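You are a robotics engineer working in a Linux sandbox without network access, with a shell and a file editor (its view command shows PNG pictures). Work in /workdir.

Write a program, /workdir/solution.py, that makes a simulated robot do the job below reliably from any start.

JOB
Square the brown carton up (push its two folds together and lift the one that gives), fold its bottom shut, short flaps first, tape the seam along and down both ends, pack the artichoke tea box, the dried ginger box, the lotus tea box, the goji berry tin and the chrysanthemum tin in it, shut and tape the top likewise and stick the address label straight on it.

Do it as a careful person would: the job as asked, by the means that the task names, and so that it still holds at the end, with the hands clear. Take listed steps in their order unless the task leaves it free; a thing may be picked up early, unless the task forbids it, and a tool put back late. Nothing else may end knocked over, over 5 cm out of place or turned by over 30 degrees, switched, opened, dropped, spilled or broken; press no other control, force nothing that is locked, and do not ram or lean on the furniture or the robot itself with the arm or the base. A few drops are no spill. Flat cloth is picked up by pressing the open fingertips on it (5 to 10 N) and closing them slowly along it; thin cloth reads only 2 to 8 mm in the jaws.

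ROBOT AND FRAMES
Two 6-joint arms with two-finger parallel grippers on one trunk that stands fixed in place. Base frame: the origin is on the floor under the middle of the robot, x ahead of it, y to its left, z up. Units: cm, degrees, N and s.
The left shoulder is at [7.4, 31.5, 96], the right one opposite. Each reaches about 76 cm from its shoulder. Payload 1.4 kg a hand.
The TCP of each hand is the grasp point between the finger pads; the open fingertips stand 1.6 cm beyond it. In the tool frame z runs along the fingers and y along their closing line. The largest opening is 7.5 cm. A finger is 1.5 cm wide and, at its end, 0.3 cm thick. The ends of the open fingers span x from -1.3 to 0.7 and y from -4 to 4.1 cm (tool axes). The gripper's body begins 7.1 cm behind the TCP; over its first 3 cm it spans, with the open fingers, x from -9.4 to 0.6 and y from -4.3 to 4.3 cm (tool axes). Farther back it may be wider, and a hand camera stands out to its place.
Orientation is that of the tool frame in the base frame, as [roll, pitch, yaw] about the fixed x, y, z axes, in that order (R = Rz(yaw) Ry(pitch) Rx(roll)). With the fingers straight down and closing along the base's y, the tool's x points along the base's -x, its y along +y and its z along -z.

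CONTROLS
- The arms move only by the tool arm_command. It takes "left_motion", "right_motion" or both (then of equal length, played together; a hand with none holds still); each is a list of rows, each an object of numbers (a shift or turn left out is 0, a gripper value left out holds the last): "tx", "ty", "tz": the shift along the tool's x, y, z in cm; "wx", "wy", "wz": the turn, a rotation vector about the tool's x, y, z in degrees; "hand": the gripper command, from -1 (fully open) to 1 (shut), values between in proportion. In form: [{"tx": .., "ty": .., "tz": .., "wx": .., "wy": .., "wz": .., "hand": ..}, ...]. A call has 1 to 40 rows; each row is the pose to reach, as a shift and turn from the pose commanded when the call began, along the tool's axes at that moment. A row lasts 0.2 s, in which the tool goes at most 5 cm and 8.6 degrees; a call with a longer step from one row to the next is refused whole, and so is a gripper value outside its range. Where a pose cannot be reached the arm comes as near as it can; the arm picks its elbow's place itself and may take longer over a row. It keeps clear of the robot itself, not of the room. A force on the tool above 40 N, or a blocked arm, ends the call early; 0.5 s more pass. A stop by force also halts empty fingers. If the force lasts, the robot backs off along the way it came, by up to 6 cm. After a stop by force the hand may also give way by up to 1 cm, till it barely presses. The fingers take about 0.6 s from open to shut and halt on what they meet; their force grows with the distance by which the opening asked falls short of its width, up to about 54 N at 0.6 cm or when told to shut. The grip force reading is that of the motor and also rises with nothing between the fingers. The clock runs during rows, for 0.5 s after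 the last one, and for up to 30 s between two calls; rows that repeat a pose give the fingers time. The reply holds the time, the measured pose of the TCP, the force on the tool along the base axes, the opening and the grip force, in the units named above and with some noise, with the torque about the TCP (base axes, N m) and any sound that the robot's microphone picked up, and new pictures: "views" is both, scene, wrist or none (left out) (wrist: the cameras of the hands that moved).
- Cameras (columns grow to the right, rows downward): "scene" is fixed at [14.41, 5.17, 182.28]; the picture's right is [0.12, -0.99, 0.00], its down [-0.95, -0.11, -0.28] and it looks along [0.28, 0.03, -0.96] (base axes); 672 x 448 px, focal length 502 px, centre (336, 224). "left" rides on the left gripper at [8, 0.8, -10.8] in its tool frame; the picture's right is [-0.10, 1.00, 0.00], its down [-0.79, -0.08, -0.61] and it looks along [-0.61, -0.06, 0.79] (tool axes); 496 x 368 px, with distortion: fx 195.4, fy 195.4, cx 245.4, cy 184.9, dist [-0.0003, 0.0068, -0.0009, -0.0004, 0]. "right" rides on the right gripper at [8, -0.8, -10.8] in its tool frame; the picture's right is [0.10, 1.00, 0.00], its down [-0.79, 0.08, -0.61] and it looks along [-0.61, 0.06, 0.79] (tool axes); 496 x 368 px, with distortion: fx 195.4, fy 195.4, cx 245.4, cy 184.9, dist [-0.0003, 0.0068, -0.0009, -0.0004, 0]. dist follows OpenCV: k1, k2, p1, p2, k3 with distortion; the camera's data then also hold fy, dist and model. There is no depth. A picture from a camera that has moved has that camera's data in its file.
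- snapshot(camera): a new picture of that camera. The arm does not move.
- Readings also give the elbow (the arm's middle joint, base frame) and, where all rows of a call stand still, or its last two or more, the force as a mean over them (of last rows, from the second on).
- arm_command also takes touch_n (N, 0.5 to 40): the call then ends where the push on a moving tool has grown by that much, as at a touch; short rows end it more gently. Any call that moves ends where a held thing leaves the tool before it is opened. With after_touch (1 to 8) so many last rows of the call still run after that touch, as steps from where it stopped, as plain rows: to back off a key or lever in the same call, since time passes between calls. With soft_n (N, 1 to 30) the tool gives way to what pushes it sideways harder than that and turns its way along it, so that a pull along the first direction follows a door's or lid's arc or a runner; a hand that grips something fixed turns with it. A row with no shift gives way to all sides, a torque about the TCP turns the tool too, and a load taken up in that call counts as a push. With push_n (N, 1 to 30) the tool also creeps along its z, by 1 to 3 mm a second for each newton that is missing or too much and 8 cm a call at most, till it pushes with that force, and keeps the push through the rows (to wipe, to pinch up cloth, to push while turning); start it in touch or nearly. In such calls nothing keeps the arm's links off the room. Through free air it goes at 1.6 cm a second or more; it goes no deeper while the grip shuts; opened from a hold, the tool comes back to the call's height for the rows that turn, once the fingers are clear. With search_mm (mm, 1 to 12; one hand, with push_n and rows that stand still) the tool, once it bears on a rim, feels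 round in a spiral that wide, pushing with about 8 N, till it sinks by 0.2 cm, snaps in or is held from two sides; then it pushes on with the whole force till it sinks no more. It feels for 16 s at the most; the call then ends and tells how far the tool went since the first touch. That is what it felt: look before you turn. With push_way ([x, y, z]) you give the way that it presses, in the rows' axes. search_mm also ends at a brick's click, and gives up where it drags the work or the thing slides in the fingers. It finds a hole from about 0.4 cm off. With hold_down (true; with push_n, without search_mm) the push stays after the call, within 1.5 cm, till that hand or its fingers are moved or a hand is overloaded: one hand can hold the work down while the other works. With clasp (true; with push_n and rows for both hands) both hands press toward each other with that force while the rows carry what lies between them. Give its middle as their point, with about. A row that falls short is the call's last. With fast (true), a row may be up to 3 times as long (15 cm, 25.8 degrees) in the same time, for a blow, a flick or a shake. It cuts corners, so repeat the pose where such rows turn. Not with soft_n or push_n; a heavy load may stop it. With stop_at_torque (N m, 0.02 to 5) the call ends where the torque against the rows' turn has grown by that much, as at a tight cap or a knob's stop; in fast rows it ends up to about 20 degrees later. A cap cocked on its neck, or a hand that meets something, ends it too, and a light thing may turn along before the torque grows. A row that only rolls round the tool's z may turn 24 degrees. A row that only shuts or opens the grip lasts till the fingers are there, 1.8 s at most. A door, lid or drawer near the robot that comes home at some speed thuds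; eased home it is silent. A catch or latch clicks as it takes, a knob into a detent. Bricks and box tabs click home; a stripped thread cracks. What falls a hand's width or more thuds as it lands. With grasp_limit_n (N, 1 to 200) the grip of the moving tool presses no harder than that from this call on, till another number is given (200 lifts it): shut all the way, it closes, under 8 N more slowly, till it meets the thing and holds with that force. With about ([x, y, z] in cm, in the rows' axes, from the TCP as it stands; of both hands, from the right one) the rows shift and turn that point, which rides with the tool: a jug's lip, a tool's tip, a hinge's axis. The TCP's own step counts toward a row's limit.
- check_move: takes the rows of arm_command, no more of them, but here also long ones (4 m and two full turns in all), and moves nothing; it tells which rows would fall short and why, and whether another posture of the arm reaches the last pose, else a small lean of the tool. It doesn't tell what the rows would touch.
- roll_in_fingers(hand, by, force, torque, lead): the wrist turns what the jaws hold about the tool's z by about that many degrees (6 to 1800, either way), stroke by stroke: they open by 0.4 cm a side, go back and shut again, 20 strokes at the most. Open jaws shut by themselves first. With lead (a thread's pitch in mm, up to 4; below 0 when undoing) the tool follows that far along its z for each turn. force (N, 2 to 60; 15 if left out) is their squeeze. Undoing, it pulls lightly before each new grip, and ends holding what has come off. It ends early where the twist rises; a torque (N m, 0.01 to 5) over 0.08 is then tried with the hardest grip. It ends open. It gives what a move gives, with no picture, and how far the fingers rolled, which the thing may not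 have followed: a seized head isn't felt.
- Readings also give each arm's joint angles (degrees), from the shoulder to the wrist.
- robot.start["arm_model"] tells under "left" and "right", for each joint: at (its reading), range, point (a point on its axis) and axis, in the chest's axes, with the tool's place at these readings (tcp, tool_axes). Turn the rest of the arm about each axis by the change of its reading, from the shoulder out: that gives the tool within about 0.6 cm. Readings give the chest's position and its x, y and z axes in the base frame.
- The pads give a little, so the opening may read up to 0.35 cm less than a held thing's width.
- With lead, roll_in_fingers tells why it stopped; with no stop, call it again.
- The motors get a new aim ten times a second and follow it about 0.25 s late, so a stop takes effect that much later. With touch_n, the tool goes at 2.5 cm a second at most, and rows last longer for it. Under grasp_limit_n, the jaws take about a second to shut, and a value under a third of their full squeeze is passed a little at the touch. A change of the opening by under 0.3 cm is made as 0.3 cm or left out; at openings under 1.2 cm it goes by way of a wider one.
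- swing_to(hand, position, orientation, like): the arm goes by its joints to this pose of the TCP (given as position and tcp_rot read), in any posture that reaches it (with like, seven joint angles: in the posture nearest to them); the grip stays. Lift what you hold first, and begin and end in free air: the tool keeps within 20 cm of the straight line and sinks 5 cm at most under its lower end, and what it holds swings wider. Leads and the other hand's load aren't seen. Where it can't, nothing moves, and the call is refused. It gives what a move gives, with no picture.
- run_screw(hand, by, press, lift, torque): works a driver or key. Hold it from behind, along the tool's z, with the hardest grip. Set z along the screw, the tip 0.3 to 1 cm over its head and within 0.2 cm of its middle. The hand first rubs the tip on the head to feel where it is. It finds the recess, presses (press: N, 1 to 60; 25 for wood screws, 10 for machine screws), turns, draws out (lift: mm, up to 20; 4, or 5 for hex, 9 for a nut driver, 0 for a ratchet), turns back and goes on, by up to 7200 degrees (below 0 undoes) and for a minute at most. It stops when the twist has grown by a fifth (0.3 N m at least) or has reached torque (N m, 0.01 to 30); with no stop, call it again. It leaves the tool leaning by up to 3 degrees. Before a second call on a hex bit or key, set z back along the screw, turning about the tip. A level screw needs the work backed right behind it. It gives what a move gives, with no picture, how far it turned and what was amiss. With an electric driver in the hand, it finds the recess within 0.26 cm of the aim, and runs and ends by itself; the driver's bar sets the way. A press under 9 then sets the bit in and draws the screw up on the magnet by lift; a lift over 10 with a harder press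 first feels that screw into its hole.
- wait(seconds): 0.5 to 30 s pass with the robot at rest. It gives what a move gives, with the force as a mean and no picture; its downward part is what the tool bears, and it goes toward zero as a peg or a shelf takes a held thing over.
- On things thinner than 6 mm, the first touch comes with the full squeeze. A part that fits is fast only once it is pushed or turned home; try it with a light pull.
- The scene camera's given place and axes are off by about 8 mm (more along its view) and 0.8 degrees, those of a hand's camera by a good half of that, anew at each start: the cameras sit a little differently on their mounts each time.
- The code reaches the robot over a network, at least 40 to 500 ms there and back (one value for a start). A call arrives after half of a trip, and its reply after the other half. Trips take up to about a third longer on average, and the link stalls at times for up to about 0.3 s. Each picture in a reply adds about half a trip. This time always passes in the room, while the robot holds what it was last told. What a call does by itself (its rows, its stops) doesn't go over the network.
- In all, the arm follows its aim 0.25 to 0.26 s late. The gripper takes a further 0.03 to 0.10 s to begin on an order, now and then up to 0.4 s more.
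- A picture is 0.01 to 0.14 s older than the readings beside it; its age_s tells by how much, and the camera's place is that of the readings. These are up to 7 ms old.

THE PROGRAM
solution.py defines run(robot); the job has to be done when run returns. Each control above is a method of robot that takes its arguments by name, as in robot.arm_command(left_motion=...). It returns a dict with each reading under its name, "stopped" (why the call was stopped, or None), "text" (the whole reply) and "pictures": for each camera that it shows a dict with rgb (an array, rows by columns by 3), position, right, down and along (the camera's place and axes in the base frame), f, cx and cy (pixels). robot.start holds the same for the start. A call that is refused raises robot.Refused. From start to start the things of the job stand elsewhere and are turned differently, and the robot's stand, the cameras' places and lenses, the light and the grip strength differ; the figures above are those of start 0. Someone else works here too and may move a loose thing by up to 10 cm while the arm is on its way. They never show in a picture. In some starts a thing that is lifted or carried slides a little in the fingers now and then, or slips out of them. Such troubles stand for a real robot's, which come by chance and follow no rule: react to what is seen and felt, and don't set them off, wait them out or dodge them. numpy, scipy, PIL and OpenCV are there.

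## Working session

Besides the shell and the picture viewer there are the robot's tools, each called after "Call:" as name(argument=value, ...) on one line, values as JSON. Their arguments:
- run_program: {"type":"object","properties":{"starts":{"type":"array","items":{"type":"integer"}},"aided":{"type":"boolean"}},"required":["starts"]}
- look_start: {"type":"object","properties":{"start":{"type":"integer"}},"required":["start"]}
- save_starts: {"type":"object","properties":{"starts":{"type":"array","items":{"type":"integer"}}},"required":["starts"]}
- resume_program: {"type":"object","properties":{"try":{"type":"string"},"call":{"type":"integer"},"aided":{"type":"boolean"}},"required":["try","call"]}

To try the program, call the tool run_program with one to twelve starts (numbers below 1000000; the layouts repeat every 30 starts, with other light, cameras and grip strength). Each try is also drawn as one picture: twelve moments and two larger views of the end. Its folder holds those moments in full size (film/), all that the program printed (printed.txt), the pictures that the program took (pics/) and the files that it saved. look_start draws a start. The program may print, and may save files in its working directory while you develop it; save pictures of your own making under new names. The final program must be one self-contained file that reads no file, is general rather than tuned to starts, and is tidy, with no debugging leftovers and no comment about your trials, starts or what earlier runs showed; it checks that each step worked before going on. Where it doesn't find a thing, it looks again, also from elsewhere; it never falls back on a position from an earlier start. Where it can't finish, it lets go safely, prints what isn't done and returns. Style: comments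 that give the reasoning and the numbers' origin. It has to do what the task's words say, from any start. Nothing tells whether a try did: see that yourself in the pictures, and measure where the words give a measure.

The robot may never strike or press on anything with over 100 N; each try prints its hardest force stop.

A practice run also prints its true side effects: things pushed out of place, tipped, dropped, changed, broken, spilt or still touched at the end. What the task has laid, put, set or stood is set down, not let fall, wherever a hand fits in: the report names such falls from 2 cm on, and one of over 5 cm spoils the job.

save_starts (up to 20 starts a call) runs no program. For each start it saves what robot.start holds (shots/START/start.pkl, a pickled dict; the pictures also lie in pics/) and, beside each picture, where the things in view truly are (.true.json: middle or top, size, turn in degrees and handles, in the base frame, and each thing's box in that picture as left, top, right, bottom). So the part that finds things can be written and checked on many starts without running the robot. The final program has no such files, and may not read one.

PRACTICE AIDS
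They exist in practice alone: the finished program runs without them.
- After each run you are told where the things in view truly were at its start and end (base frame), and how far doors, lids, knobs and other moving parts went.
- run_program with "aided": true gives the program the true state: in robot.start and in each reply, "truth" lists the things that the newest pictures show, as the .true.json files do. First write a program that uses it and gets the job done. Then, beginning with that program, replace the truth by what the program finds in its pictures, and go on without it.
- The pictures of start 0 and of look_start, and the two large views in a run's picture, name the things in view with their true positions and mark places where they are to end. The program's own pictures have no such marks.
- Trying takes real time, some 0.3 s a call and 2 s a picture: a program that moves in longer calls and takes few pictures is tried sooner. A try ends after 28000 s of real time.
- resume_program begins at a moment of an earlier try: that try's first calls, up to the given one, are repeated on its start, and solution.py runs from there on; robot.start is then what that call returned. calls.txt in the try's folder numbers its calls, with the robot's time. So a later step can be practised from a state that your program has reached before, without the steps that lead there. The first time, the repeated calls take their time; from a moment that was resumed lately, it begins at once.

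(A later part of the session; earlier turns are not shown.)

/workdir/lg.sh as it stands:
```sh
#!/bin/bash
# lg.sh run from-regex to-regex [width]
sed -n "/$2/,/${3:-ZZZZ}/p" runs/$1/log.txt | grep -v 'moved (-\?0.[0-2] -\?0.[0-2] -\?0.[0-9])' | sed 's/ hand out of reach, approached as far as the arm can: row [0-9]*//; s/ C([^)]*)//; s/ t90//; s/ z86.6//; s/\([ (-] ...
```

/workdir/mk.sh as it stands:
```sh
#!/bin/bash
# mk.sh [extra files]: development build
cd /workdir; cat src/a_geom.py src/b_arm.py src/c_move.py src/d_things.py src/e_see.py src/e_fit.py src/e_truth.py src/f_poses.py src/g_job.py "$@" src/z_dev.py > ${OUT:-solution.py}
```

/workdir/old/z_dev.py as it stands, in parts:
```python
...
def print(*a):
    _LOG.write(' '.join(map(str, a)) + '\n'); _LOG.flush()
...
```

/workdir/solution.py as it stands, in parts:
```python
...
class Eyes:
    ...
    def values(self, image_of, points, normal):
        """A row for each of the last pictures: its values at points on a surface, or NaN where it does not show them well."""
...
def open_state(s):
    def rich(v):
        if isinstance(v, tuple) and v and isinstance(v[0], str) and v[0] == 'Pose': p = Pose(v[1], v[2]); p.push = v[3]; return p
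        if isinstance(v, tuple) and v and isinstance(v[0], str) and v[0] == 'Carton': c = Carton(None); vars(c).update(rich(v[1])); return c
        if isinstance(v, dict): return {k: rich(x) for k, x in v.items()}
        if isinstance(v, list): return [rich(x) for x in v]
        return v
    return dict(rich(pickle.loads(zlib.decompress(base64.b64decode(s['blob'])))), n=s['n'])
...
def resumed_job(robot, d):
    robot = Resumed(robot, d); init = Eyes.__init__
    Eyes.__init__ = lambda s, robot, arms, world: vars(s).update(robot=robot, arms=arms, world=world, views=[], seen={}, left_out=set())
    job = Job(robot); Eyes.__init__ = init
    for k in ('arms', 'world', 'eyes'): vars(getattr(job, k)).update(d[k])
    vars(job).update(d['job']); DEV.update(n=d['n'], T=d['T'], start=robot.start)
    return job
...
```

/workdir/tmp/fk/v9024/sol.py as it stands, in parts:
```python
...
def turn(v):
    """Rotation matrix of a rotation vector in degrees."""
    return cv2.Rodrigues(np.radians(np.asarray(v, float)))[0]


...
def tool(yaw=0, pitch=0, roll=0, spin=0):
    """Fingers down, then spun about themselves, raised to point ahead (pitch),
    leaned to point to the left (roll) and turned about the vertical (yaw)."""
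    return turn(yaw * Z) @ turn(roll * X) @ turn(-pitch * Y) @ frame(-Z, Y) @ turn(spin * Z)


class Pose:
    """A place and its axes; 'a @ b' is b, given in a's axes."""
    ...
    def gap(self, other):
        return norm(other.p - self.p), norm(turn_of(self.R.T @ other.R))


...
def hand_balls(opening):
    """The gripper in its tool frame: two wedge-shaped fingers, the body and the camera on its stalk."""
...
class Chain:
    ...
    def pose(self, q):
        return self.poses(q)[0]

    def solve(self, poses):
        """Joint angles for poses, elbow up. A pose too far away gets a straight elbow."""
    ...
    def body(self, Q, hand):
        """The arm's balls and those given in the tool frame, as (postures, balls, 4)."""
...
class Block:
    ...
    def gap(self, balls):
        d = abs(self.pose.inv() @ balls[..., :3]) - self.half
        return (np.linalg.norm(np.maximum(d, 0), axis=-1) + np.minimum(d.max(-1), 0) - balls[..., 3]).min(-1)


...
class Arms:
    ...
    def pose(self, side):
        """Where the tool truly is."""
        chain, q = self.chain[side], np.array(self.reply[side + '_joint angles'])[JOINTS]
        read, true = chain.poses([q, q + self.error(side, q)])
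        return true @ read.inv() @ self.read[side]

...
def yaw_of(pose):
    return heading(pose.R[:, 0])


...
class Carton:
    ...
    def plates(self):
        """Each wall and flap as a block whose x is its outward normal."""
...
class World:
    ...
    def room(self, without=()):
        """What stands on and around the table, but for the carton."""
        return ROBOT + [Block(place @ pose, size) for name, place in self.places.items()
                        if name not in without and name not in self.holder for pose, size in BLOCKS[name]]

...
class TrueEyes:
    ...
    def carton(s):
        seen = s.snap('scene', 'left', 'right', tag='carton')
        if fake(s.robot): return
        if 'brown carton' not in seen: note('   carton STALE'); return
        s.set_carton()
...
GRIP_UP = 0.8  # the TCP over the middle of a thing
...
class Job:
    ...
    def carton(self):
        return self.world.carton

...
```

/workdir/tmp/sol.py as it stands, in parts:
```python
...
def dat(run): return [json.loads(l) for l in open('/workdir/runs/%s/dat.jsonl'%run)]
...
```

```bash
cd /workdir && cat src/d_things.py src/f_poses.py
```

```text
# ---------------------------------------------------------------- the things (sizes in cm)

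TABLE = 74.0
LONG, WIDE, HIGH, FLAP, CARD = 22.0, 15.0, 10.1, 7.6, 0.35  # the carton: inside length and width, walls, flaps, card
SPRUNG = 52  # degrees that a folded long flap keeps when it is let go
FLAT = 2  # degrees between the walls of the flat carton
OUT = dict(near=-X, left=Y, far=X, right=-Y)  # its walls, as it stands before the robot
ENDS = dict(upper=1, lower=-1)


def spot(x, y, yaw):
    return Pose([x, y, TABLE], turn(yaw * Z))


def yaw_of(pose):
    return heading(pose.R[:, 0])


def hinge(wall):
    """Where a flap turns, seen from the middle of the rim. The short flaps lie one card lower."""
    return OUT[wall] * (WIDE + CARD) / 2 if wall in ('near', 'far') else OUT[wall] * (LONG + CARD) / 2 - CARD * Z


def on_flap(wall, angle, along, off=0):
    """A point so far along a flap that is folded in by an angle, and so far off its middle plane."""
    return hinge(wall) + along * (Z * cos(angle) - OUT[wall] * sin(angle)) + off * flap_normal(wall, angle)


def flap_normal(wall, angle):
    return OUT[wall] * cos(angle) + Z * sin(angle)


class Carton:
    """The carton as twelve plates. Its own axes: x across, y along the seam, z to the upper end.
    While it lies, that end points at the robot and the far wall is on top."""

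    def __init__(self, place, lying=True, shear=FLAT):
        self.place, self.lying, self.shear = place, lying, shear
        self.flaps = {(end, wall): 0.0 for end in ENDS for wall in OUT}

    def copy(self, **changes):
        twin = Carton(self.place, self.lying, self.shear)
        twin.flaps = dict(self.flaps)
        vars(twin).update(changes)
        return twin

    @property
    def shut(self):
        """With one end folded shut it cannot shear."""
        return 90 in self.flaps.values()

    @property
    def pose(self):
        if self.lying:
            return self.place @ Pose((CARD + WIDE / 2 * sin(self.shear)) * Z, turn(-90 * Y))
        return self.place + (HIGH / 2 + (CARD / 2 if self.flaps['lower', 'near'] else FLAP)) * Z

    @property
    def rim(self):
        return self.pose @ Pose(HIGH / 2 * Z)

    def rim_at(self, wall):
        """The rim's axes as one wall has them: an end wall turns with the shear."""
        middle = Pose(OUT[wall] * LONG / 2)
        return self.rim @ middle @ Pose(R=turn((self.shear - 90) * (wall in SIDES) * Z)) @ middle.inv()

    @property
    def floor(self):
        """Under the middle of the wall that it lies on."""
        return self.place @ Pose(WIDE / 2 * cos(self.shear) * Y)

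    def set_flaps(self, angle, *walls):
        self.flaps.update({('upper', wall): angle for wall in walls})

    def turn_over(self):
        """Name its parts anew once it lies with the other end toward the robot."""
        mirror = dict(near='far', far='near', left='left', right='right')
        self.flaps = {(end, wall): self.flaps['lower' if end == 'upper' else 'upper', mirror[wall]] for end, wall in self.flaps}
        self.lying = True

    def plates(self):
        """Each wall and flap as a block whose x is its outward normal."""
        slant = vec(sin(self.shear), -cos(self.shear), 0)
        plates, pose = {}, self.pose
        for wall, out in OUT.items():
            if wall in ('near', 'far'):
                normal, middle, size, width = out, out[0] * slant * WIDE / 2, (CARD, LONG, HIGH), LONG
            else:
                normal, middle, size, width = out[1] * np.cross(Z, slant), out * LONG / 2, (CARD, WIDE, HIGH - 2 * CARD), WIDE - 2 * CARD
            own = pose @ Pose(middle + normal * CARD / 2, np.column_stack([normal, np.cross(Z, normal), Z]))
            plates[wall] = Block(own, size)
            for end, sign in ENDS.items():
                fold = Pose(sign * size[2] / 2 * Z, turn(-sign * self.flaps[end, wall] * Y))
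                plates[end, wall] = Block(own @ fold @ Pose(sign * FLAP / 2 * Z), (CARD, width, FLAP))
        return plates

    def as_seen(self):
        """The same with one lid for the flaps of an end that is shut, as its seam hardly shows."""
        plates = self.plates()
        for end, sign in ENDS.items():
            if all(self.flaps[end, wall] == 90 for wall in OUT):
                plates = {key: plate for key, plate in plates.items() if key[0] != end}
                plates[end] = Block(self.pose @ Pose(sign * HIGH / 2 * Z), (WIDE + 2 * CARD, LONG + CARD, CARD))
        return plates

    def points(self):
        """Points all over it, as balls of no size."""
        grid = np.array([(0, a, b) for a in np.linspace(-1, 1, 5) for b in (-1, 1)])
        return np.vstack([np.c_[plate.pose @ (grid * plate.half), np.zeros(len(grid))] for plate in self.plates().values()])


# The tape gun's axes: from the middle of its roller, x away from the handle, y toward the roll, z along the roller.
ROLLER_R, GUN_HALF = 1.25, 2.9
GUN_BLOCKS = [((-10.5, 5.9, 0), (10.6, 10.6, 5.8)), ((-2.1, 0.9, 0), (6.8, 4.4, 5.8)), ((-23, 3.1, 0), (13, 2.4, 3))]
GUN_BALLS = np.vstack([beads((0, 0, -1.6), (0, 0, 1.6), ROLLER_R, 2), beads((-3, 1, -1.2), (-3, 1, 1.2), 1.7, 2),
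                       beads((-17, 3.1, 0), (-28.5, 3.1, 0), 1.6, 5),
                       [(-10.4 + 2.4 * cos(a), 6 + 2.4 * sin(a), 0, 3) for a in range(0, 360, 60)]])
GUN_WEIGHT, GUN_BALANCE = 4.9, vec(-15.5, 3.8, 0)

BOX, TIN = vec(7.8, 4.6, 4.0), vec(5.3, 5.3, 4.0)
GOODS = {'artichoke tea box': BOX, 'dried ginger box': BOX, 'lotus tea box': BOX, 'goji berry tin': TIN, 'chrysanthemum tin': TIN}
GRIPPED = {'tape gun': 2.2, 'address label': 0, **{name: size[1] for name, size in GOODS.items()}}  # the opening that holds each
BOARD_TOP = TABLE + 0.8  # the goods stand on a cutting board

# The label's axes: from its middle, x along it into the feeder.
LABEL = vec(11.4, 7.6, 0.04)
LABEL_TOP = TABLE + 7.5
FEEDER, FEEDER_PLACE = vec(10.7, 11.9, 7.3), Pose([2.95, 0, -3.85])

# The table's axes start at its near left corner, and the instruction board's under the middle of its foot.
TABLE_OUTLINE = [(0, 0), (0, -84.4), (32.3, -105.2), (59.8, -105.2), (59.8, 0)]
BOARD, BOARD_LEAN = vec(0.3, 42.2, 30.4), Pose(R=turn(29 * Y)) @ Pose(15.2 * Z)

# What to keep clear of, as (pose, size) in each thing's axes. With the table go the ornament on it and the water cooler beside it.
BLOCKS = {'table': [(Pose([50, -15, 3]), (18, 20, 8)), (Pose([49, -12, 6]), (11, 12, 12)), (Pose([50, 20, 6]), (45, 34, 90))],
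          'instruction board': [(BOARD_LEAN, BOARD + 1)],
          'tape gun': [(Pose(middle), size) for middle, size in GUN_BLOCKS],
          'label feeder': [(Pose(-0.4 * X), FEEDER + [1, 0, 0.4])],
          'address label': [(Pose(), LABEL + 0.4 * Z)],
          **{name: [(Pose(), size)] for name, size in GOODS.items()}}
ROBOT = [Block(Pose([4.5, 0, 87]), (24, 84, 5)), Block(Pose([0, 0, 120]), (8, 8, 70))]  # its base plate and camera mast


class World:
    """Where everything was last seen or put."""

    def __init__(self):
        self.carton = None
        self.places = {}  # of the other things, by name
        self.holder = {}  # the hand that holds a thing; its place is then in that tool's frame

    def room(self, without=()):
        """What stands on and around the table, but for the carton."""
        return ROBOT + [Block(place @ pose, size) for name, place in self.places.items()
                        if name not in without and name not in self.holder for pose, size in BLOCKS[name]]

    def table(self):
        return Block(self.places['table'] @ Pose([30, -52, -2]), (60, 104, 4))

    def obstacles(self):
        if not self.carton:  # nothing is known yet, but nothing on the table is higher than this
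            return ROBOT + [Block(Pose([60, 0, TABLE]), (80, 130, 16))]
        return self.room() + [self.table()] + list(self.carton.plates().values())

    def from_edge(self, points):
        """How far points lie inside the table's near edge and its cut right corner."""
        x, y, _ = np.moveaxis(self.places['table'].inv() @ points[..., :3], -1, 0)
        return np.minimum(x, (y + 84) * cos(32) + x * sin(32))


# ---------------------------------------------------------------- how the hands stand for each piece of work
# Each pose is given in the axes of what is worked on. The leans are those that keep the joints
# off their ends and the hand's body and camera off the flaps.

def tips(point, R, force=(0, 0, 0), at=None):
    return tip_at(vec(*point), R).pushing(force, at)


def dragging(floor, side, up=0):
    """A fingertip on the flat carton, near each end of its upper layer. Far out the hand has to
    point ahead; near the robot its camera would then meet the base plate."""
    pitch = np.interp(floor.p[0], [35, 45], [0, 15])
    if side == 'left':
        return floor @ tips((2.5, 7, 0.85 + up), tool(0, pitch, -15))
    return floor @ tips((2.5, -19, 1.2 + up), tool(20, pitch, 15))


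LEFT_FOLD, RIGHT_FOLD = vec(0, 11.26, 0.15), vec(0, -26.8, 0.4)  # fingertips against the flat carton's folds
SPACER = 1.45  # with this opening and the outer finger on the table, the inner one meets the right fold halfway up


def at_left_fold(point, push=0, down=0):
    return tips(point, tool(0, 8, -21), (0, -push, -down))


def at_right_fold(point, shear=FLAT, push=0, down=0, pitch=12):
    """The right fold swings about the far end of its wall."""
    return tips(point + WIDE * vec(0, cos(FLAT) - cos(shear), sin(shear) - sin(FLAT)), tool(0, pitch, 24), (0, push, -down))


def lifting(tilt, flap, along=4.5, hand=None, reach=0):
    """The right hand on the flap of the lying carton's upper wall, seen from the edge that the
    carton stands up about. The flap points at the robot (0) or up (90)."""
    hand = flap if hand is None else hand
    point = turn(tilt * Y) @ vec(-reach, 0, WIDE + 1.5 * CARD) + along * vec(-cos(flap), 0, sin(flap))
    return tips(point, frame(vec(cos(hand), 0, -sin(hand)) * cos(30) + Y * sin(30), -vec(sin(hand), 0, cos(hand))))


def hanging(reach):
    """How the carton is lifted clear: the tilt at which the hand is right over the edge, and how far beyond the edge's
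    final place that should be. Once clear it swings to 75 degrees, which takes the edge back toward the robot."""
    return math.degrees(math.atan2(reach, WIDE + 1.5 * CARD)), 0.75 * (WIDE * sin(75) - reach * cos(75))


def folding_short(side, angle, force=0, off=0):
    """A shut hand pushing a short flap (rim axes). Deeper in, it pushes nearer the hinge."""
    lean = 21 - angle / 11
    R = turn(-lean * X) @ tool(0, 33) if side == 'left' else turn(lean * X) @ tool(90, 20)
    along = max(4.6, 5.8 - 0.65 * (angle / 90) ** 2)
    return tips(on_flap(side, angle, along, 0.5 + off), R, -force * flap_normal(side, angle))


def holding_short(up=0, force=0):
    """The open left hand leans so that one fingertip presses the right flap down and the flank
    of the other the left flap. That spans 9.8 cm, and the gap between the flaps is 7.2."""
    R = turn(-25 * X) @ tool(0, 32)
    return Pose(vec(3.2, -5, up - 0.4) - R @ vec(0, -4.05, 1.6), R).pushing(-force * Z)


BOTH = 3.2  # the opening with which one hand holds both long flaps


def rolling(wall, angle, back=0, force=(0, 0, 0), hand=None, opening=CARD):
    """A hand that pinches a flap and turns with it, so that nothing shoves the carton: the left one for the
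    short flaps, the right one from the end for the long flaps (low for the near one, to pass the end of the
    far one). If it turns less than the flap (hand), it is open and only its outer finger bears on the flap."""
    hand = angle if hand is None else hand
    if wall in ('near', 'far'):
        upright, along = tool(90, 66 if wall == 'near' else 55), -(8 + back / 2) * Y
    else:
        upright, along = tool(0, 33), (1 - back / 2) * X
    face = on_flap(wall, angle, 5.7 + back, CARD / 2 + 0.3 * sin(angle - hand))
    return tips(face - opening / 2 * flap_normal(wall, hand) + along, turn(hand * np.cross(OUT[wall], Z)) @ upright, force)


def pressing(wall, angle=90, force=0):
    return rolling(wall, angle, 0, -force * flap_normal(wall, angle), 0, BOTH)


def holding_near(up=0, force=0):
    return tips((-2.2, 3, 0.45 + up), tool(0, 50), -force * Z)


# The right hand holds the carton against the gun by friction. Near a corner it would be a mere pivot, so it presses
# as nearly in line with the roller as there is room for, and pushes a little against it: (x, y, push along y).
BRACES = dict(right=(3.8, -7.5, -2), top=(5.5, -8, 0), left=(0.5, -7, 3))


def bracing(stretch, up=0, force=0):
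    """The shut hand comes from the far side of the seam, spun so that its wedge points away from the gun."""
    x, y, against = BRACES[stretch]
    return tips((x, y, 0.35 + up), tool(116, 70, 0, 45), (0, against * bool(force), -force))


GUN_GRIP = Pose([-18.5, 3.1, -1], frame([sin(10), 0, -cos(10)], -Y))  # the left hand in the gun's axes


def gun_over(y, z, lean):
    """The gun with its roller over the seam (rim axes); it lays tape toward +y, and the handle leans that way."""
    along = -Z * cos(lean) - Y * sin(lean)
    return Pose([0, y, z], np.column_stack([along, np.cross(-X, along), -X]))


TOP, END = CARD / 2 + ROLLER_R, LONG / 2 + CARD + ROLLER_R  # the roller's middle on the top and on an end wall
TAIL = -5.5  # how far the tape goes down each end, as on the instruction board
# The roller's way as (y, z, lean, push along y, push down, speed). So soft an arm cannot press round a corner, so the
# roller takes both in the air. The blade cuts if the handle leans far back from the normal of what the roller bears on,
# so the gun lies down before the left corner. It leans over the right corner as far as its side plate allows.
TAPE_RIGHT = [(-LONG / 2, TOP + 2.5, 12, 0, 0, 16), (-END - 2, TOP + 1.5, 8, 0, 0, 10), (-END - 2, TAIL + 1, 8, 0, 0, 12),
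              (-END, TAIL + 1, 8, 0, 0, 3), (-END, TAIL + 1, 8, 5.5, 0, 4), (-END, -0.8, 8, 5.5, 0, 4),
              (0.6 - END, TOP + 1.2, 8, 0, 0, 5), (-10.4, TOP + 1, 10, 0, 0, 6), (-10, TOP, 10, 0, 6, 5)]
TAPE_TOP = [(-5, TOP, 12, 1, 6, 5), (2, TOP, 22, 1, 6, 6), (5, TOP, 36, 1, 6, 8), (8, TOP, 52, 0.5, 6, 8)]
TAPE_LEFT = [(9, TOP, 68, 0, 5, 8), (10, TOP, 76, 0, 0, 8), (END + 1.2, TOP, 84, 0, 0, 8), (END + 1.2, -1.2, 86, 0, 0, 8),
             (END, -1.2, 86, -8, 0, 5), (END, TAIL, 86, -8, 1.5, 4), (END, TAIL - 0.2, 86, -8, 1.5, 0.5),
             (END + 2.5, TAIL, 86, 0, 0, 8), (END + 3, 7, 45, 0, 0, 16)]


def aloft(hand):
    """Held level, the gun bends the wrist by 8 degrees, and at the end of a call the robot may take
    that for a blocked arm. So in free air the hand dips (rim axes), which shortens the gun's lever by a third."""
    return Pose(hand.p - [6, 0, 3], turn(35 * Y) @ hand.R)


CLASPS = dict(left=(1, 38, 25, 45), right=(-1, 40, 60, 120))


def clasping(side, force=0, off=0):
    """A fingertip against an end wall, seen from the point midway between the hands. The rest
    of the hand stays beyond the wall's plane, so that the carton can turn past it."""
    sign, lean, swing, spin = CLASPS[side]
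    back = vec(-cos(swing), 0, sin(swing))
    R = frame(-sign * Y * sin(lean) - back * cos(lean), np.cross(back, Y)) @ turn(spin * Z)
    return tips(sign * (LONG / 2 + CARD + 0.3 + off) * Y, R, -sign * force * Y)


# The clasp lies this far from the far wall and over the table: level with the carton's centre of
# gravity and 4.5 cm on this side of it, so that the lifted carton tips away by its own weight.
CLASP_BACK, CLASP_UP = 12.4, 11.6


def laying_down(start, end):
    """The point between the hands while they lift the standing carton, tip it and let it down on its far wall."""
    first = start @ Pose([WIDE / 2 + CARD - CLASP_BACK, 0, CLASP_UP])
    foot = end @ Pose(-(HIGH / 2 + FLAP) * X)
    arc = [foot @ Pose(turn(tilt * Y) @ vec(-CLASP_BACK, 0, CLASP_UP) + up * Z, turn(hands * Y))
           for tilt, hands, up in ((35, 42, 2.4), (45, 44, 0.6), (55, 44, 0), (67, 44, 0), (79, 44, 0), (90, 44, 0))]
    middle = first.toward(arc[0], 0.4)
    return [first, first + 1.5 * Z, middle + (arc[0].p[2] - 1.5 - middle.p[2]) * Z] + arc


FLOOR = 1.5 * CARD - HIGH  # of the upright carton, below its rim
# Places in the carton as (x, y, pitch), in two rows. The hand is 20 cm long in a 22 cm opening,
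# so it reaches the ends pitched, with its camera toward the middle.
SLOTS = {'box': [(3.5, 6, 35), (3.5, -6, 35), (-3.5, 6.4, 35)], 'tin': [(-3.5, -0.3, 0), (-3.5, -7.2, 37)]}
GRIP_UP = 0.8  # the TCP over the middle of a thing
PAD = 0.6  # the middle of an upright finger's pad lies this far beside the TCP
OVER_FLAPS = HIGH + FLAP + 1


def packing(slot, up=0):
    """The hand comes down in the middle. Below, it leans so that its outer finger runs along the wall
    and the wrist's motor keeps off the far flap."""
    x, y, pitch = slot
    share = np.interp(up, [5, 11], [1, 0])
    lean = share * (12 if x > 0 else -8) + np.interp(up, [11, OVER_FLAPS], [0, 14])
    return Pose([share * x, y, FLOOR + BOX[2] / 2 + GRIP_UP + 0.3 + up], turn(-lean * Y) @ tool(90 * np.sign(y), pitch))


# The right hand's ways to pinch the label, in the label's axes, the most level first. It overhangs the feeder's peel plate by 2.4 cm.
PINCHED = 1.5
LABEL_GRIPS = [tip_at(vec(PINCHED - LABEL[0] / 2, 0, 0.2), tool(yaw, pitch, 0, 90)) for pitch in (66, 58, 50) for yaw in (0, 12, -12, 24, -24)]
LABEL_PLACE = Pose([3.1, 0, CARD / 2], turn(90 * Z))  # beside the seam and along it (rim axes), as on the instruction board


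def tilted(grip, pitch):
    """The same grip with the fingers turned to another pitch about the pinch."""
    pinch = Pose((PINCHED - LABEL[0] / 2) * X)
    return pinch @ Pose(R=turn((math.degrees(math.acos(-grip.R[2, 2])) - pitch) * Y)) @ pinch.inv() @ grip


def labelling(grip, up):
    """The hand that holds the label's near end so far over its place, while the far end lies there."""
    free = LABEL[0] - PINCHED
    return LABEL_PLACE @ (tilted(grip, 64) + (free - math.sqrt(free ** 2 - min(up, 4) ** 2), 0, 0.5 + up))


DABS = [(3, 0), (0, 0), (-4.3, 0), (-4.3, 2.4), (0, 2.4), (4.3, 2.4), (4.3, -2.4), (0, -2.4), (-4.3, -2.4)]  # from the middle outward


def smoothing(along, across, up=0, force=0):
    """The shut left hand on the label."""
    return tips(LABEL_PLACE @ vec(along, across, 0.3 + up), tool(0, 30, -12), -force * Z)
```

```bash
cd /workdir && ./lg.sh 035_start78 '== 7' '== 11' 200 | cut -c1-200 | head -70; sed -n 365,375p runs/035_start78/calls.txt | cut -c1-400; ls runs/035_start78/pics | sed -n 1,400p | awk -F_ '$1>=360 && $1<=380' | grep png | tr '\n' ' '
```

```text
== 7 packing: call 257, clock 558, cpu 100.0
grasp lotus tea box [10  0] ease .9
261  see lotus  q0.90/45  (56.1 31.2 76.8 -90.2) D(-.9 .3 .0 .2)
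262 round |l(-.1 .2 .4) w7.19 D(-.8 .4 .8) (-10.9 30.5 2.8) y37 t0 ftf=-5
264  see lotus  q0.93/50  (56.2 31.1 76.8 -90.5) D(-1.0 .4 .0 .5)
266 grip |l(0 0 .0) w4.69 D(-.8 .4 .9) (-10.9 30.7 2.8) y42 t0 ftf=-5
   >> 267 stopped in row 4 (left hand): the held thing left the tool; the commanded pose is now the measured one
TROUBLE the lotus tea box has slipped out
275  see carton q0.70/280 0/3 (45.7 .4 -36.8) sh91 f[0,0,-3,4] D(-.8 .5 .8) ftf=-5
grasp lotus tea box [0 0] ease .8
279  see lotus  q0.87/46  (56.1 30.9 76.8 -77.0) D(-.9 .4 .0 .0)
280 round |l(0 .1 .4) w7.19 D(-.8 .4 .9) (-10.9 30.4 2.8) y50 t0 ftf=-5
282  see lotus  q0.92/45  (56.1 30.9 76.8 -77.7) D(-.9 .4 .0 .7)
285 grip |l(0 0 0) w4.49 D(-.8 .4 .9) (-10.9 30.4 2.8) y51 t0 ftf=-5
290  see carton q0.69/237  (45.5 .3 -36.7) sh91 f[1,0,-5,3] D(-.8 .6 .7) ftf=-5
292 in |l(0 -.1 -.3) w4.49 D(-.8 .6 .7) (2.5 5.6 7.2) y1 t12 ftf=-5
293 set |l(-.1 -.1 1.0) w4.49 D(-.8 .6 .7) (2.7 5.6 3.2) y1 t12 ftf=-5
297  see lotus  q0.80/22 0/3 (51.7 3.0 76.7 52.6) D(-.7 .3 .0 2.4)
297 out |l(.1 -.2 -.3) w5.38 D(-.7 .6 .7) (2.5 5.6 2.7) y2 t0 ftf=-5
== 8 packing: call 298, clock 637, cpu 114.5
grasp chrysanthemum tin [90 -5] ease 1.4
302  see chrysa q0.62/27 1/3 (58.6 20.3 76.8 6.0) D(-.8 .4 .0 .0)
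303 round |l(.1 .1 .4) w7.19 D(-.8 .5 .5) (-2.4 23.6 2.8) y36 t0 ftf=-5
305  see chrysa q0.66/40 1/3 (58.6 20.3 76.8 6.0) D(-.8 .4 .0 .0)
307 grip |l(0 .0 0) w5.31 D(-.8 .5 .4) (-2.3 23.6 2.8) y36 t1 ftf=-5
312  see carton q0.71/242  (46.0 .5 -36.8) sh92 f[0,2,-4,1] D(-.9 .2 .8) ftf=-5
314 in |l(.1 0 .0) w5.15 D(-.8 .1 .8) (-3.9 -1.2 8.0) y-7 t6 ftf=-5
315 set |l(.0 -.1 .2) w5.15 D(-.9 .2 -.2) (-4.0 -1.1 2.9) y-7 t6 ftf=-5
319  see chrysa q0.00/0 2/3 NO q0.41   (43.0 2.4 76.7 53.2) D(-1.3 -.2 -.3 0)
319 out |l(.2 .2 -.3) w6.14 D(-1.5 .1 -.2) (-4.4 -1.2 2.4) y-8 t0 ftf=-9
== 9 packing: call 320, clock 686, cpu 124.0
grasp dried ginger box [ 0 20] ease 1.1
324  see dried  q0.62/50 1/3 (63.7 31.1 76.8 -90.5) D(-1.1 .4 .0 .5)
325 round |l(0 .1 .5) w7.23 D(-1.4 .2 -.2) (-5.2 34.8 2.8) y37 t0 ftf=-9
327  see dried  q0.59/47 1/3 (63.7 31.0 76.8 -90.5) D(-1.1 .5 .0 .5)
330 grip |l(.1 .1 .6) w5.18 D(-1.4 .2 -.1) (-4.7 35.4 3.0) y37 t5 ftf=-9
335  see carton q0.69/265  (45.4 .7 -37.2) sh92 f[0,1,-7,0] D(-.9 .3 .2) ftf=-9
337 in |l(-.2 -.1 -.1) w4.88 D(-.9 .3 .2) (2.8 -5.8 7.0) y-2 t1 ftf=-9
338 set |l(-.1 0 1.1) w4.88 D(-.7 .3 .2) (3.0 -5.8 2.7) y-2 t0 ftf=-9
342  see dried  q0.66/22 1/3 (44.5 -6.3 76.7 52.2) D(-.3 .6 .0 -1.2)
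342 out |l(.1 .1 -.2) w5.68 D(-.5 .2 1.5) (2.9 -5.8 2.7) y-1 t0 ftf=-9
== 10 packing: call 343, clock 730, cpu 132.4
grasp goji berry tin [ 15 -15] ease 1.8
347  see goji b q0.83/33 1/3 (68.7 20.1 76.8 0) D(-.9 .6 .0 0)
348 round |l(.2 -.1 .5) w7.19 D(-.6 .2 1.2) (5.6 29.5 2.8) y37 t0 ftf=-9
350  see goji b q0.71/38 0/3 (69.0 20.1 76.8 0) D(-1.2 .6 .0 0)
352 grip |l(.3 .2 .7) w5.31 D(-.6 .2 1.1) (5.8 29.4 3.0) y42 t6 ftf=-9
357  see carton q0.71/266  (45.6 .4 -36.3) sh92 f[0,1,-7,-2] D(-.8 .3 .3) ftf=-9
359 in |l(.3 .1 .2) w5.28 D(-.8 .3 .3) (-3.5 -6.2 7.7) y80 t3 ftf=-8
360 set |l(.2 .0 .8) w5.25 D(-.9 .1 .3) (-3.6 -6.1 3.1) y80 t3 ftf=-8
364  see goji b q0.83/19 1/3 (39.5 -2.7 76.7 53.7) D(-.7 .5 .0 .0)
364 out |l(.2 .1 -.4) w6.07 D(-1.3 .1 -1.0) (-3.9 -6.1 2.7) y81 t0 ftf=-8
== 11 packing: call 365, clock 776, cpu 140.7
365 776.0 s wait
366 777.2 s arm_command
367 781.2 s arm_command
368 781.7 s snapshot
369 782.5 s snapshot
370 787.1 s arm_command
371 789.3 s arm_command
372 792.5 s arm_command
373 793.0 s snapshot
374 793.7 s snapshot
375 794.4 s snapshot
360_scene.png 361_left.png 362_right.png 364_scene.png 368_scene.png 369_left.png 373_scene.png 374_left.png 376_scene.png 377_left.png 
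```

```bash
cd /workdir && cat src/e_truth.py src/z_dev.py src/z_run.py; cat tmp/pv.py
```

```text
# ---------------- development layer: logs against the truth, resume ----------------
import json, time, os, pickle, base64, zlib, builtins
np.set_printoptions(suppress=True, linewidth=200)
_LOG = open('log.txt', 'w'); _DAT = open('dat.jsonl', 'w')
DEV = dict(n=0, T={}, new={}, pic=0, second='')
def note(*a):
    _LOG.write(' '.join(map(str, a)) + '\n'); _LOG.flush()
def digits(vs): return ''.join('?' if v != v else '%d' % np.clip(v * 30, 0, 9) for v in vs)
def f1(v): return '(' + ' '.join('%.1f' % x for x in v) + ')'
def dump(**kw):
    _DAT.write(json.dumps(kw, default=lambda a: a.tolist()) + '\n'); _DAT.flush()
def trace(arms, control, r):
    DEV['n'] += 1
    if r.get('clock', 0) > globals().get('LIMIT', 1500): raise RuntimeError('out of time')
    new = {t['name'].replace('brown carton ', ''): t for t in r.get('truth', [])}
    DEV['new'] = dict(DEV['new'] if control == 'snapshot' else {}, **new); DEV['T'].update(new)
    extra = [l[:260] for l in r['text'].split('\n') if l and not l.startswith(('left_', 'right_', 'chest', 'clock', 'left joints', 'right joints', 'stopped')) and 'stops so far' not in l]
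    if control != 'snapshot' and (extra or r['stopped']): note('   >>', DEV['n'], (r['stopped'] or '')[:200], *extra)
    dump(n=DEV['n'], control=control, extra=extra, r={k: v for k, v in r.items() if k not in ('pictures', 'text', 'arm_model')})
def flaps():
    return ' '.join('%s=%.0f' % (''.join(w[0] for w in n.split()), t['now']) for n, t in DEV['T'].items() if 'now' in t and (n == 'back wall' and abs(t['now'] - 90) > 4 or 'flap' in n and abs(t['now']) > 5 and abs(t['now'] - 90) > 1.5))
def carton_truth(c):
    T = DEV['T']; t = T['brown carton']; c = c.copy(); second = c.flaps['lower', 'near'] > 45
    yaw = yaw_of(c.place) + wrap(t['yaw'] + 90 - yaw_of(c.place), 180); R = turn(yaw * Z)
    for n in ('left wall', 'right wall', 'back wall'):
        if n in DEV['new'] or n in T and n == 'back wall': c.shear = 180 - T[n]['now'] if n == 'back wall' else T[n]['now']; break
    if second: c.shear = 90
    p = vec(*t['centre']) + R @ (-7.5 * cos(c.shear) * Y + (0 if c.lying else (-1 if second else 1) * (7.5 * sin(c.shear) + .175)) * X)
    c.place = spot(*p[:2], yaw)
    for wall, n in dict(left='left', right='right', near='back' if second else 'front', far='front' if second else 'back').items():
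        k = '%s %s flap' % (n, 'top' if second else 'bottom')
        if k in T: c.flaps['upper', wall] = T[k]['now']
    return c
def thing_truth(name):
    t = DEV['T'].get({'tape gun': 'red tape gun'}.get(name, name))
    return t and Pose(t['centre'], turn(t['yaw'] * Z)) @ {'tape gun': Pose([14.1, -4.9, 0]), 'address label': Pose(R=turn(90 * Z))}.get(name, Pose())
def off_truth(k):
    if 'brown carton' not in DEV['T']: return ''
    t = carton_truth(k).place
    return 'D%s t%.0f' % (f1([*(k.place.inv() @ t.p)[:2], wrap(yaw_of(t) - yaw_of(k.place))]), DEV['T']['brown carton']['tilt'])
def show(job, tag, *more):
    a, o = job.arms, '%d %s' % (DEV['n'], tag)
    for h in SIDES:
        e = a.tip(h) - a.goal[h] @ TIP
        if a.goal[h].gap(REST[h])[0] > 1: o += ' |%s%s' % (h[0], f1(job.carton.place.R.T @ e)) + (' w%.2f' % a.width(h) if .1 < a.width(h) < 7.3 else '')
    o += ' ' + off_truth(job.carton)
    for m in more:
        if m in DEV['T']: t = DEV['T'][m]; o += ' %s y%.0f t%.0f' % (f1(job.carton.place.inv() @ vec(*t['centre'])), wrap(t['yaw'] - yaw_of(job.carton.place) - 90, 180), t['tilt'])
    note(o, flaps(), *[m for m in more if m not in DEV['T']])
def show_look(job, name):
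    e, c = job.eyes, job.carton; o = '%d  see %s q%.2f/%d %s' % (DEV['n'], name[:6], e.quality(name), e.seen.get(name, (0, 0))[1], DEV['second'] if DEV['second'][-1:] != '2' else '')
    if name == 'carton':
        o += ' %s sh%.0f f%s %s %s' % (f1([*c.place.p[:2], yaw_of(c.place)]), c.shear, str([round(c.flaps['upper', w]) for w in OUT]).replace(', ', ','), off_truth(c), flaps())
    elif name in job.world.holder: g = job.world.places[name] @ GUN_GRIP; o += ' slid' + f1([*g.p, *turn_of(g.R)])
    else:
        p, t = e.place(name), thing_truth(name); o += ' ' + f1([*p.p, yaw_of(p)]) + (' D' + f1([*(t.p - p.p), wrap(yaw_of(t) - yaw_of(p), 180) * (name not in TINS)]) if t else '')
    note(o)
def film(job, *cams):
    for c in cams or ['scene']:
        trace(job.arms, 'snapshot', job.arms.robot.snapshot(camera=c)); dump(pic=c, n=DEV['n'], tag='film', expect=expected(job.world))
def expected(w):
    w = w.carton; return w and dict(p=w.place.p, yaw=yaw_of(w.place), lying=w.lying, shear=w.shear, flaps=list(w.flaps.values()))
def fake(robot): return hasattr(type(robot), 'FAKE')


def pack_state(job):
    a, w, e = job.arms, job.world, job.eyes
    def plain(v):
        if isinstance(v, Pose): return ('Pose', v.p, v.R, v.push)
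        if isinstance(v, Carton): return ('Carton', {k: plain(x) for k, x in vars(v).items()})
        if isinstance(v, dict): return {k: plain(x) for k, x in v.items()}
        if isinstance(v, list): return [plain(x) for x in v]
        return v
    d = dict(T=DEV['T'], model={k: DEV['start'][k] for k in ('arm_model', 'chest position')},
             arms={k: getattr(a, k) for k in ('aim', 'goal', 'fault', 'adrift', 'load', 'held', 'read', 'reply')}, world=vars(w),
             eyes={k: getattr(e, k) for k in ('casts', 'mount', 'skew', 'slots', 'cov', 'postures')},
             job={k: v for k, v in vars(job).items() if k not in ('arms', 'world', 'eyes')})
    d['arms']['reply'] = {k: v for k, v in a.reply.items() if k not in ('pictures', 'truth')}
    return dict(n=DEV['n'], blob=base64.b64encode(zlib.compress(pickle.dumps(plain(d)))).decode())
def open_state(s):
    def rich(v):
        if isinstance(v, tuple) and v and isinstance(v[0], str) and v[0] == 'Pose': p = Pose(v[1], v[2]); p.push = v[3]; return p
        if isinstance(v, tuple) and v and isinstance(v[0], str) and v[0] == 'Carton': c = Carton(None); vars(c).update(rich(v[1])); return c
        if isinstance(v, dict): return {k: rich(x) for k, x in v.items()}
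        if isinstance(v, list): return [rich(x) for x in v]
        return v
    return dict(rich(pickle.loads(zlib.decompress(base64.b64decode(s['blob'])))), n=s['n'])
class Resumed:
    def __init__(s, robot, d): s._r = robot; s.start = dict(d['arms']['reply'], **d['model'])
    def __getattr__(s, k): return getattr(s._r, k)
def resumed_job(robot, d):
    robot = Resumed(robot, d); init = Eyes.__init__
    Eyes.__init__ = lambda s, robot, arms, world: vars(s).update(robot=robot, arms=arms, world=world, views=[], seen={}, left_out=set())
    job = Job(robot); Eyes.__init__ = init
    for k in ('arms', 'world', 'eyes'): vars(getattr(job, k)).update(d[k])
    vars(job).update(d['job']); DEV.update(n=d['n'], T=d['T'], start=robot.start)
    return job
def run(robot):
    R = min(RESUME, key=lambda r: abs(r['clock'] - robot.start['clock']) + norm(vec(*r['right']) - robot.start['right_position'])) if robot.start['clock'] > 1 else None
    if R: job = resumed_job(robot, open_state(R['state'])); note('resumed', R['run'], 'clock %.1f, was %.1f' % (robot.start['clock'], R['clock']))
    else: DEV['start'] = robot.start; job = Job(robot)
    if fake(robot): robot.job = job
    t0 = time.process_time()
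    try:
        for k, (name, step) in enumerate(job.steps()):
            if R and k < R['step']: continue
            if k >= globals().get('STOP', 99): break
            job.arms.wait(0.5); r = job.arms.reply
            dump(step=k, name=name, clock=r['clock'], right=r['right_position'], state=pack_state(job))
            note('== %d %s: call %d, clock %.0f, cpu %.1f' % (k, name, DEV['n'], r['clock'], time.process_time() - t0)); job.attempt(step)
        job.arms.wait(0.5); r = job.arms.reply
        dump(step=k if k >= globals().get('STOP', 99) else k + 1, name='end', clock=r['clock'], right=r['right_position'], state=pack_state(job))
        note('== end: call %d, clock %.0f, cpu %.1f' % (DEV['n'], job.arms.reply['clock'], time.process_time() - t0), 'rest %.1f' % DEV.get('rest', 0))
    except Trouble as e:
        note('GAVE UP', e, 'clock %.0f' % job.arms.reply['clock'])
        if fake(robot): raise
        job.give_up()
    except Exception:
        import traceback; note(traceback.format_exc()[-1500:])
        if fake(robot): raise


def run(robot):
    job = Job(robot)
    steps = job.steps()
    for done, (_, step) in enumerate(steps):
        try:
            job.attempt(step)
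        except Trouble as trouble:
            job.give_up()
            print('Stopped, as %s. Not done: %s.' % (trouble, ', '.join(dict.fromkeys(name for name, _ in steps[done:]))))
            return
    print('The carton is packed, taped and labelled.')
"""pv.py RUN_startS:n ... : pictures by call number, side by side (scene cropped to the work place; env FULL)"""
import sys,json,glob,cv2,os,numpy as np
T=[];H=int(os.environ.get('H',380))
for a in sys.argv[1:]:
    run,ns=a.split(':')
    D=[json.loads(l) for l in open('/workdir/runs/%s/dat.jsonl'%run) if l.startswith('{"pic"')]
    F=[f for f in sorted(glob.glob('/workdir/runs/%s/pics/*.png'%run),key=lambda f:int(f.split('/')[-1].split('_')[0])) if not f.split('/')[-1].startswith('000_')]
    P={d['n']:f for d,f in zip(D,F)}
    for n in ns.split(','):
        f=P[int(n)]; im=cv2.imread(f)
        if 'scene' in f and not os.environ.get('FULL'): im=im[90:400,170:540]
        elif 'scene' not in f: im=im[::-1,::-1]
        im=cv2.resize(im,(int(im.shape[1]*H/im.shape[0]),H),interpolation=cv2.INTER_CUBIC); cv2.putText(im,run[-2:]+':'+n,(5,20),0,.6,(255,255,0),2); T.append(im)
rows=[[]]
for im in T:
    if sum(i.shape[1] for i in rows[-1])+im.shape[1]>1560: rows.append([])
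    rows[-1].append(im)
W=max(sum(i.shape[1] for i in r) for r in rows)
cv2.imwrite('/workdir/tmp/a.png',np.vstack([np.pad(np.hstack(r),((0,0),(0,W-sum(i.shape[1] for i in r)),(0,0))) for r in rows]))
```

```bash
cd /workdir && python3 - <<'E'
import json
for l in open('runs/035_start78/dat.jsonl'):
    d=json.loads(l)
    if d.get('n') in (367,370,371,379) and 'r' in d:
        r=d['r']; print(d['n'],r['stopped'],r['left_position'],r['left_tcp_rot'],r['left_wrist_force'],r['left_ft_torque'],r['left_joint angles'],r['left_elbow'])
    if d.get('n')==368 and 'r' in d:
        for t in d['r'].get('truth',[]): 
            if 'carton ' not in t['name']: print({k:v for k,v in t.items() if k in('name','centre','size','yaw','top')})
E
FULL=1 H=500 python3 tmp/pv.py 035_start78:368,369,373
```

```text
367 None [66.69, 34.35, 85.57] [144.3, 28.8, 86.2] [-8.3, -3.4, 0.8] [0.02, 0.0, 0.03] [-8.5, 53.1, 0.0, 65.0, 27.4, 59.6, -83.2] [28.89, 33.41, 111.89]
{'name': 'brown carton', 'centre': [50.7, -3.4, 79.2], 'size': [22.0, 10.1, 0.4], 'yaw': -127.0}
{'name': 'artichoke tea box', 'centre': [70.0, 31.5, 76.8], 'size': [7.8, 4.6, 4.0], 'yaw': -90.0}
{'name': 'dried ginger box', 'centre': [44.6, -6.4, 76.7], 'size': [7.8, 4.6, 4.0], 'yaw': -130.0}
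{'name': 'lotus tea box', 'centre': [50.2, 3.3, 76.7], 'size': [7.8, 4.6, 4.0], 'yaw': 54.0}
{'name': 'goji berry tin', 'centre': [38.8, -2.2, 76.7], 'size': [5.3, 5.3, 4.0], 'yaw': 135.0}
{'name': 'chrysanthemum tin', 'centre': [41.7, 2.4, 76.4], 'size': [5.3, 5.3, 4.0], 'yaw': 46.0}
{'name': 'address label', 'centre': [56.6, -35.2, 81.5], 'size': [7.6, 11.4, 0.0], 'yaw': -116.0}
{'name': 'herb order board', 'centre': [62.8, 26.5, 74.4], 'size': [20.0, 21.0, 0.8], 'yaw': -90.0}
{'name': 'orange baby t-shirt', 'centre': [85.0, 33.7, 77.2]}
{'name': 'red tape gun', 'centre': [44.1, 28.8, 76.9], 'size': [30.7, 12.5, 5.8], 'yaw': -89.0}
{'name': 'water cooler cold paddle', 'centre': [69.4, 70.5, 80.1]}
370 None [73.16, 31.85, 81.82] [137.1, 28.0, 83.1] [-2.0, -0.7, 5.5] [-0.08, 0.11, -0.03] [-5.1, 69.3, 0.0, 46.4, 21.7, 61.5, -79.5] [32.6, 32.41, 105.29]
371 None [66.98, 34.31, 84.78] [145.1, 28.9, 87.8] [6.7, 1.0, -0.3] [0.04, 0.05, 0.05] [-8.2, 54.6, 0.0, 63.7, 27.3, 60.5, -81.8] [29.3, 33.29, 111.33]
379 None [73.31, 31.38, 81.83] [136.7, 27.7, 82.8] [-1.5, -0.1, 6.4] [-0.03, 0.16, 0.02] [-4.6, 69.3, 0.0, 46.6, 21.0, 61.9, -79.4] [32.61, 32.1, 105.31]
```

View /workdir/tmp/a.png

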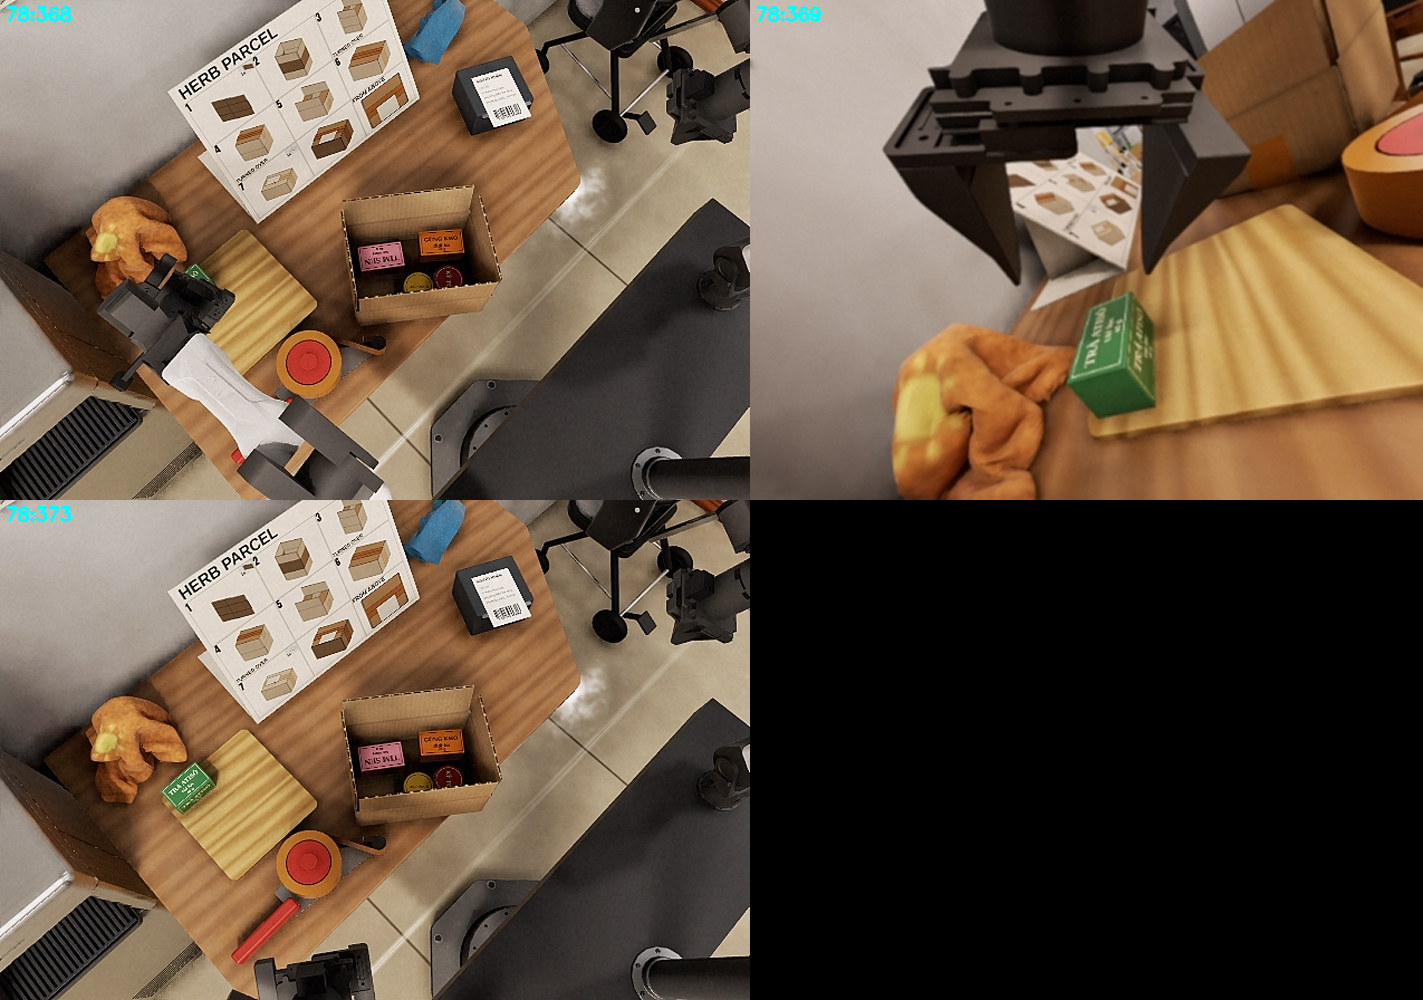

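```bash
cd /workdir && cat tmp/sol.py; cat > tmp/t1.py <<'E'
import sys,json; sys.path.insert(0,'/workdir/tmp')
import os; os.makedirs('/workdir/tmp/w',exist_ok=True); os.chdir('/workdir/tmp/w')
exec(open('/workdir/solution.py').read())
S=[json.loads(l) for l in open('/workdir/runs/035_start78/dat.jsonl') if l.startswith('{"step"')]
s=[x for x in S if x['step']==11][0]
class R: start={}
job=resumed_job(R(),open_state(s['state']))
name='artichoke tea box'; pose=job.world.places[name]; print(pose.p,yaw_of(pose), job.arms.fault['left'])
ch=job.arms.chain['left']; print(ch.low,ch.high)
blocks=job.world.room(without=[name])+list(job.carton.plates().values())
for yaw in (-20,-10,0,10,20,160,170,180,190,200):
    o='%4d'%yaw
    for lean in (0,10,15,20,25,30):
        l=lean if yaw<90 else -lean
        g=Pose(GRIP_UP*Z,turn(yaw*Z)@turn(l*X)@tool(0,35))
        poses=[pose@p for p in (g@Pose(-7*Z)+3*Z,g+4.5*Z,g,g+7*Z)]
        Q=ch.solve(poses); b=ch.body(Q,hand_balls(6.2))[:,4:]
        M=np.minimum(Q-ch.low,ch.high-Q)
        o+=' | %2d el%3.0f j%d:%3.0f gap%4.1f'%(lean,Q[:,2].min(),M.min(0).argmin()+1,M.min(),min(k.gap(b).min() for k in blocks))
    print(o)
E
python3 tmp/t1.py
```

```text
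"""LOADER (exec it; do not overwrite): builds src (or $SOL) as module S, exports its names; dat(run), state(run,step), job_at(run,step)"""
import os; os.environ["OMP_NUM_THREADS"]=os.environ["OPENBLAS_NUM_THREADS"]="1"
import sys,json,glob,importlib.util,subprocess,atexit,shutil,types
_d='/workdir/tmp/fk/v%d'%os.getpid(); os.makedirs(_d,exist_ok=True); os.chdir(_d); atexit.register(shutil.rmtree,_d,True)
if 'SOL' not in os.environ: subprocess.run('OUT=%s/sol.py /workdir/mk.sh %s'%(_d,os.environ.get('EXTRA','/dev/null')),shell=True)
_sp=importlib.util.spec_from_file_location('sol',os.environ.get('SOL',_d+'/sol.py')); S=importlib.util.module_from_spec(_sp); _sp.loader.exec_module(S)
globals().update({k:v for k,v in vars(S).items() if not k.startswith('__')})
def dat(run): return [json.loads(l) for l in open('/workdir/runs/%s/dat.jsonl'%run)]
def state(run,step): return open_state([d for d in dat(run) if d.get('step')==step][-1]['state'])
def job_at(run,step): return resumed_job(types.SimpleNamespace(),state(run,step))
[71.0906056  30.98766339 76.8       ] -90.59256261887968 [ 0.96449189 -0.71524646  0.94539487 -2.30445348  1.70058531  4.58726354]
[-148.          -88.           23.75682258  -88.            2.         -118.        ] [173. 118. 175.  88. 178. 118.]
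 -20 |  0 el 14 j4:-18 gap-0.8 | 10 el 14 j4:-12 gap 1.9 | 15 el 14 j6:-11 gap 1.7 | 20 el 14 j6:-13 gap 0.9 | 25 el 14 j6:-14 gap 0.3 | 30 el 14 j6:-15 gap-0.3
 -10 |  0 el 14 j4:-13 gap 0.9 | 10 el 14 j3:-10 gap 2.3 | 15 el 14 j3:-10 gap 1.0 | 20 el 14 j3:-10 gap-0.0 | 25 el 14 j3:-10 gap-0.6 | 30 el 14 j3:-10 gap-1.2
   0 |  0 el 14 j3:-10 gap 2.7 | 10 el 14 j3:-10 gap 2.4 | 15 el 14 j3:-10 gap 1.0 | 20 el 14 j3:-10 gap-0.2 | 25 el 14 j3:-10 gap-0.9 | 30 el 14 j3:-10 gap-1.3
  10 |  0 el 14 j3:-10 gap 4.2 | 10 el 14 j3:-10 gap 3.0 | 15 el 14 j3:-10 gap 1.5 | 20 el 14 j3:-10 gap 0.2 | 25 el 14 j3:-10 gap-0.3 | 30 el 27 j3:  4 gap-0.0
  20 |  0 el 14 j3:-10 gap 5.7 | 10 el 14 j3:-10 gap 3.8 | 15 el 14 j3:-10 gap 2.5 | 20 el 14 j3:-10 gap 1.6 | 25 el 14 j3:-10 gap 1.8 | 30 el 44 j3: 20 gap 1.9
 160 |  0 el 14 j3:-10 gap 4.6 | 10 el 14 j3:-10 gap 6.1 | 15 el 14 j3:-10 gap 4.3 | 20 el 14 j3:-10 gap 2.4 | 25 el 26 j3:  2 gap 1.8 | 30 el 46 j3: 23 gap 1.9
 170 |  0 el 14 j3:-10 gap 4.5 | 10 el 14 j3:-10 gap 6.0 | 15 el 14 j3:-10 gap 5.8 | 20 el 14 j3:-10 gap 3.9 | 25 el 14 j3:-10 gap 2.1 | 30 el 34 j3: 11 gap 1.9
 180 |  0 el 14 j3:-10 gap 2.9 | 10 el 14 j3:-10 gap 6.0 | 15 el 14 j3:-10 gap 6.8 | 20 el 14 j3:-10 gap 5.9 | 25 el 14 j3:-10 gap 4.0 | 30 el 14 j3:-10 gap 2.2
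 190 |  0 el 14 j4:-11 gap 1.5 | 10 el 14 j3:-10 gap 4.6 | 15 el 14 j3:-10 gap 6.1 | 20 el 14 j3:-10 gap 7.1 | 25 el 14 j3:-10 gap 6.4 | 30 el 14 j3:-10 gap 4.6
 200 |  0 el 14 j4:-17 gap 0.2 | 10 el 14 j3:-10 gap 2.9 | 15 el 14 j3:-10 gap 3.9 | 20 el 14 j3:-10 gap 4.8 | 25 el 14 j6:-10 gap 5.4 | 30 el 14 j6:-11 gap 5.7
```

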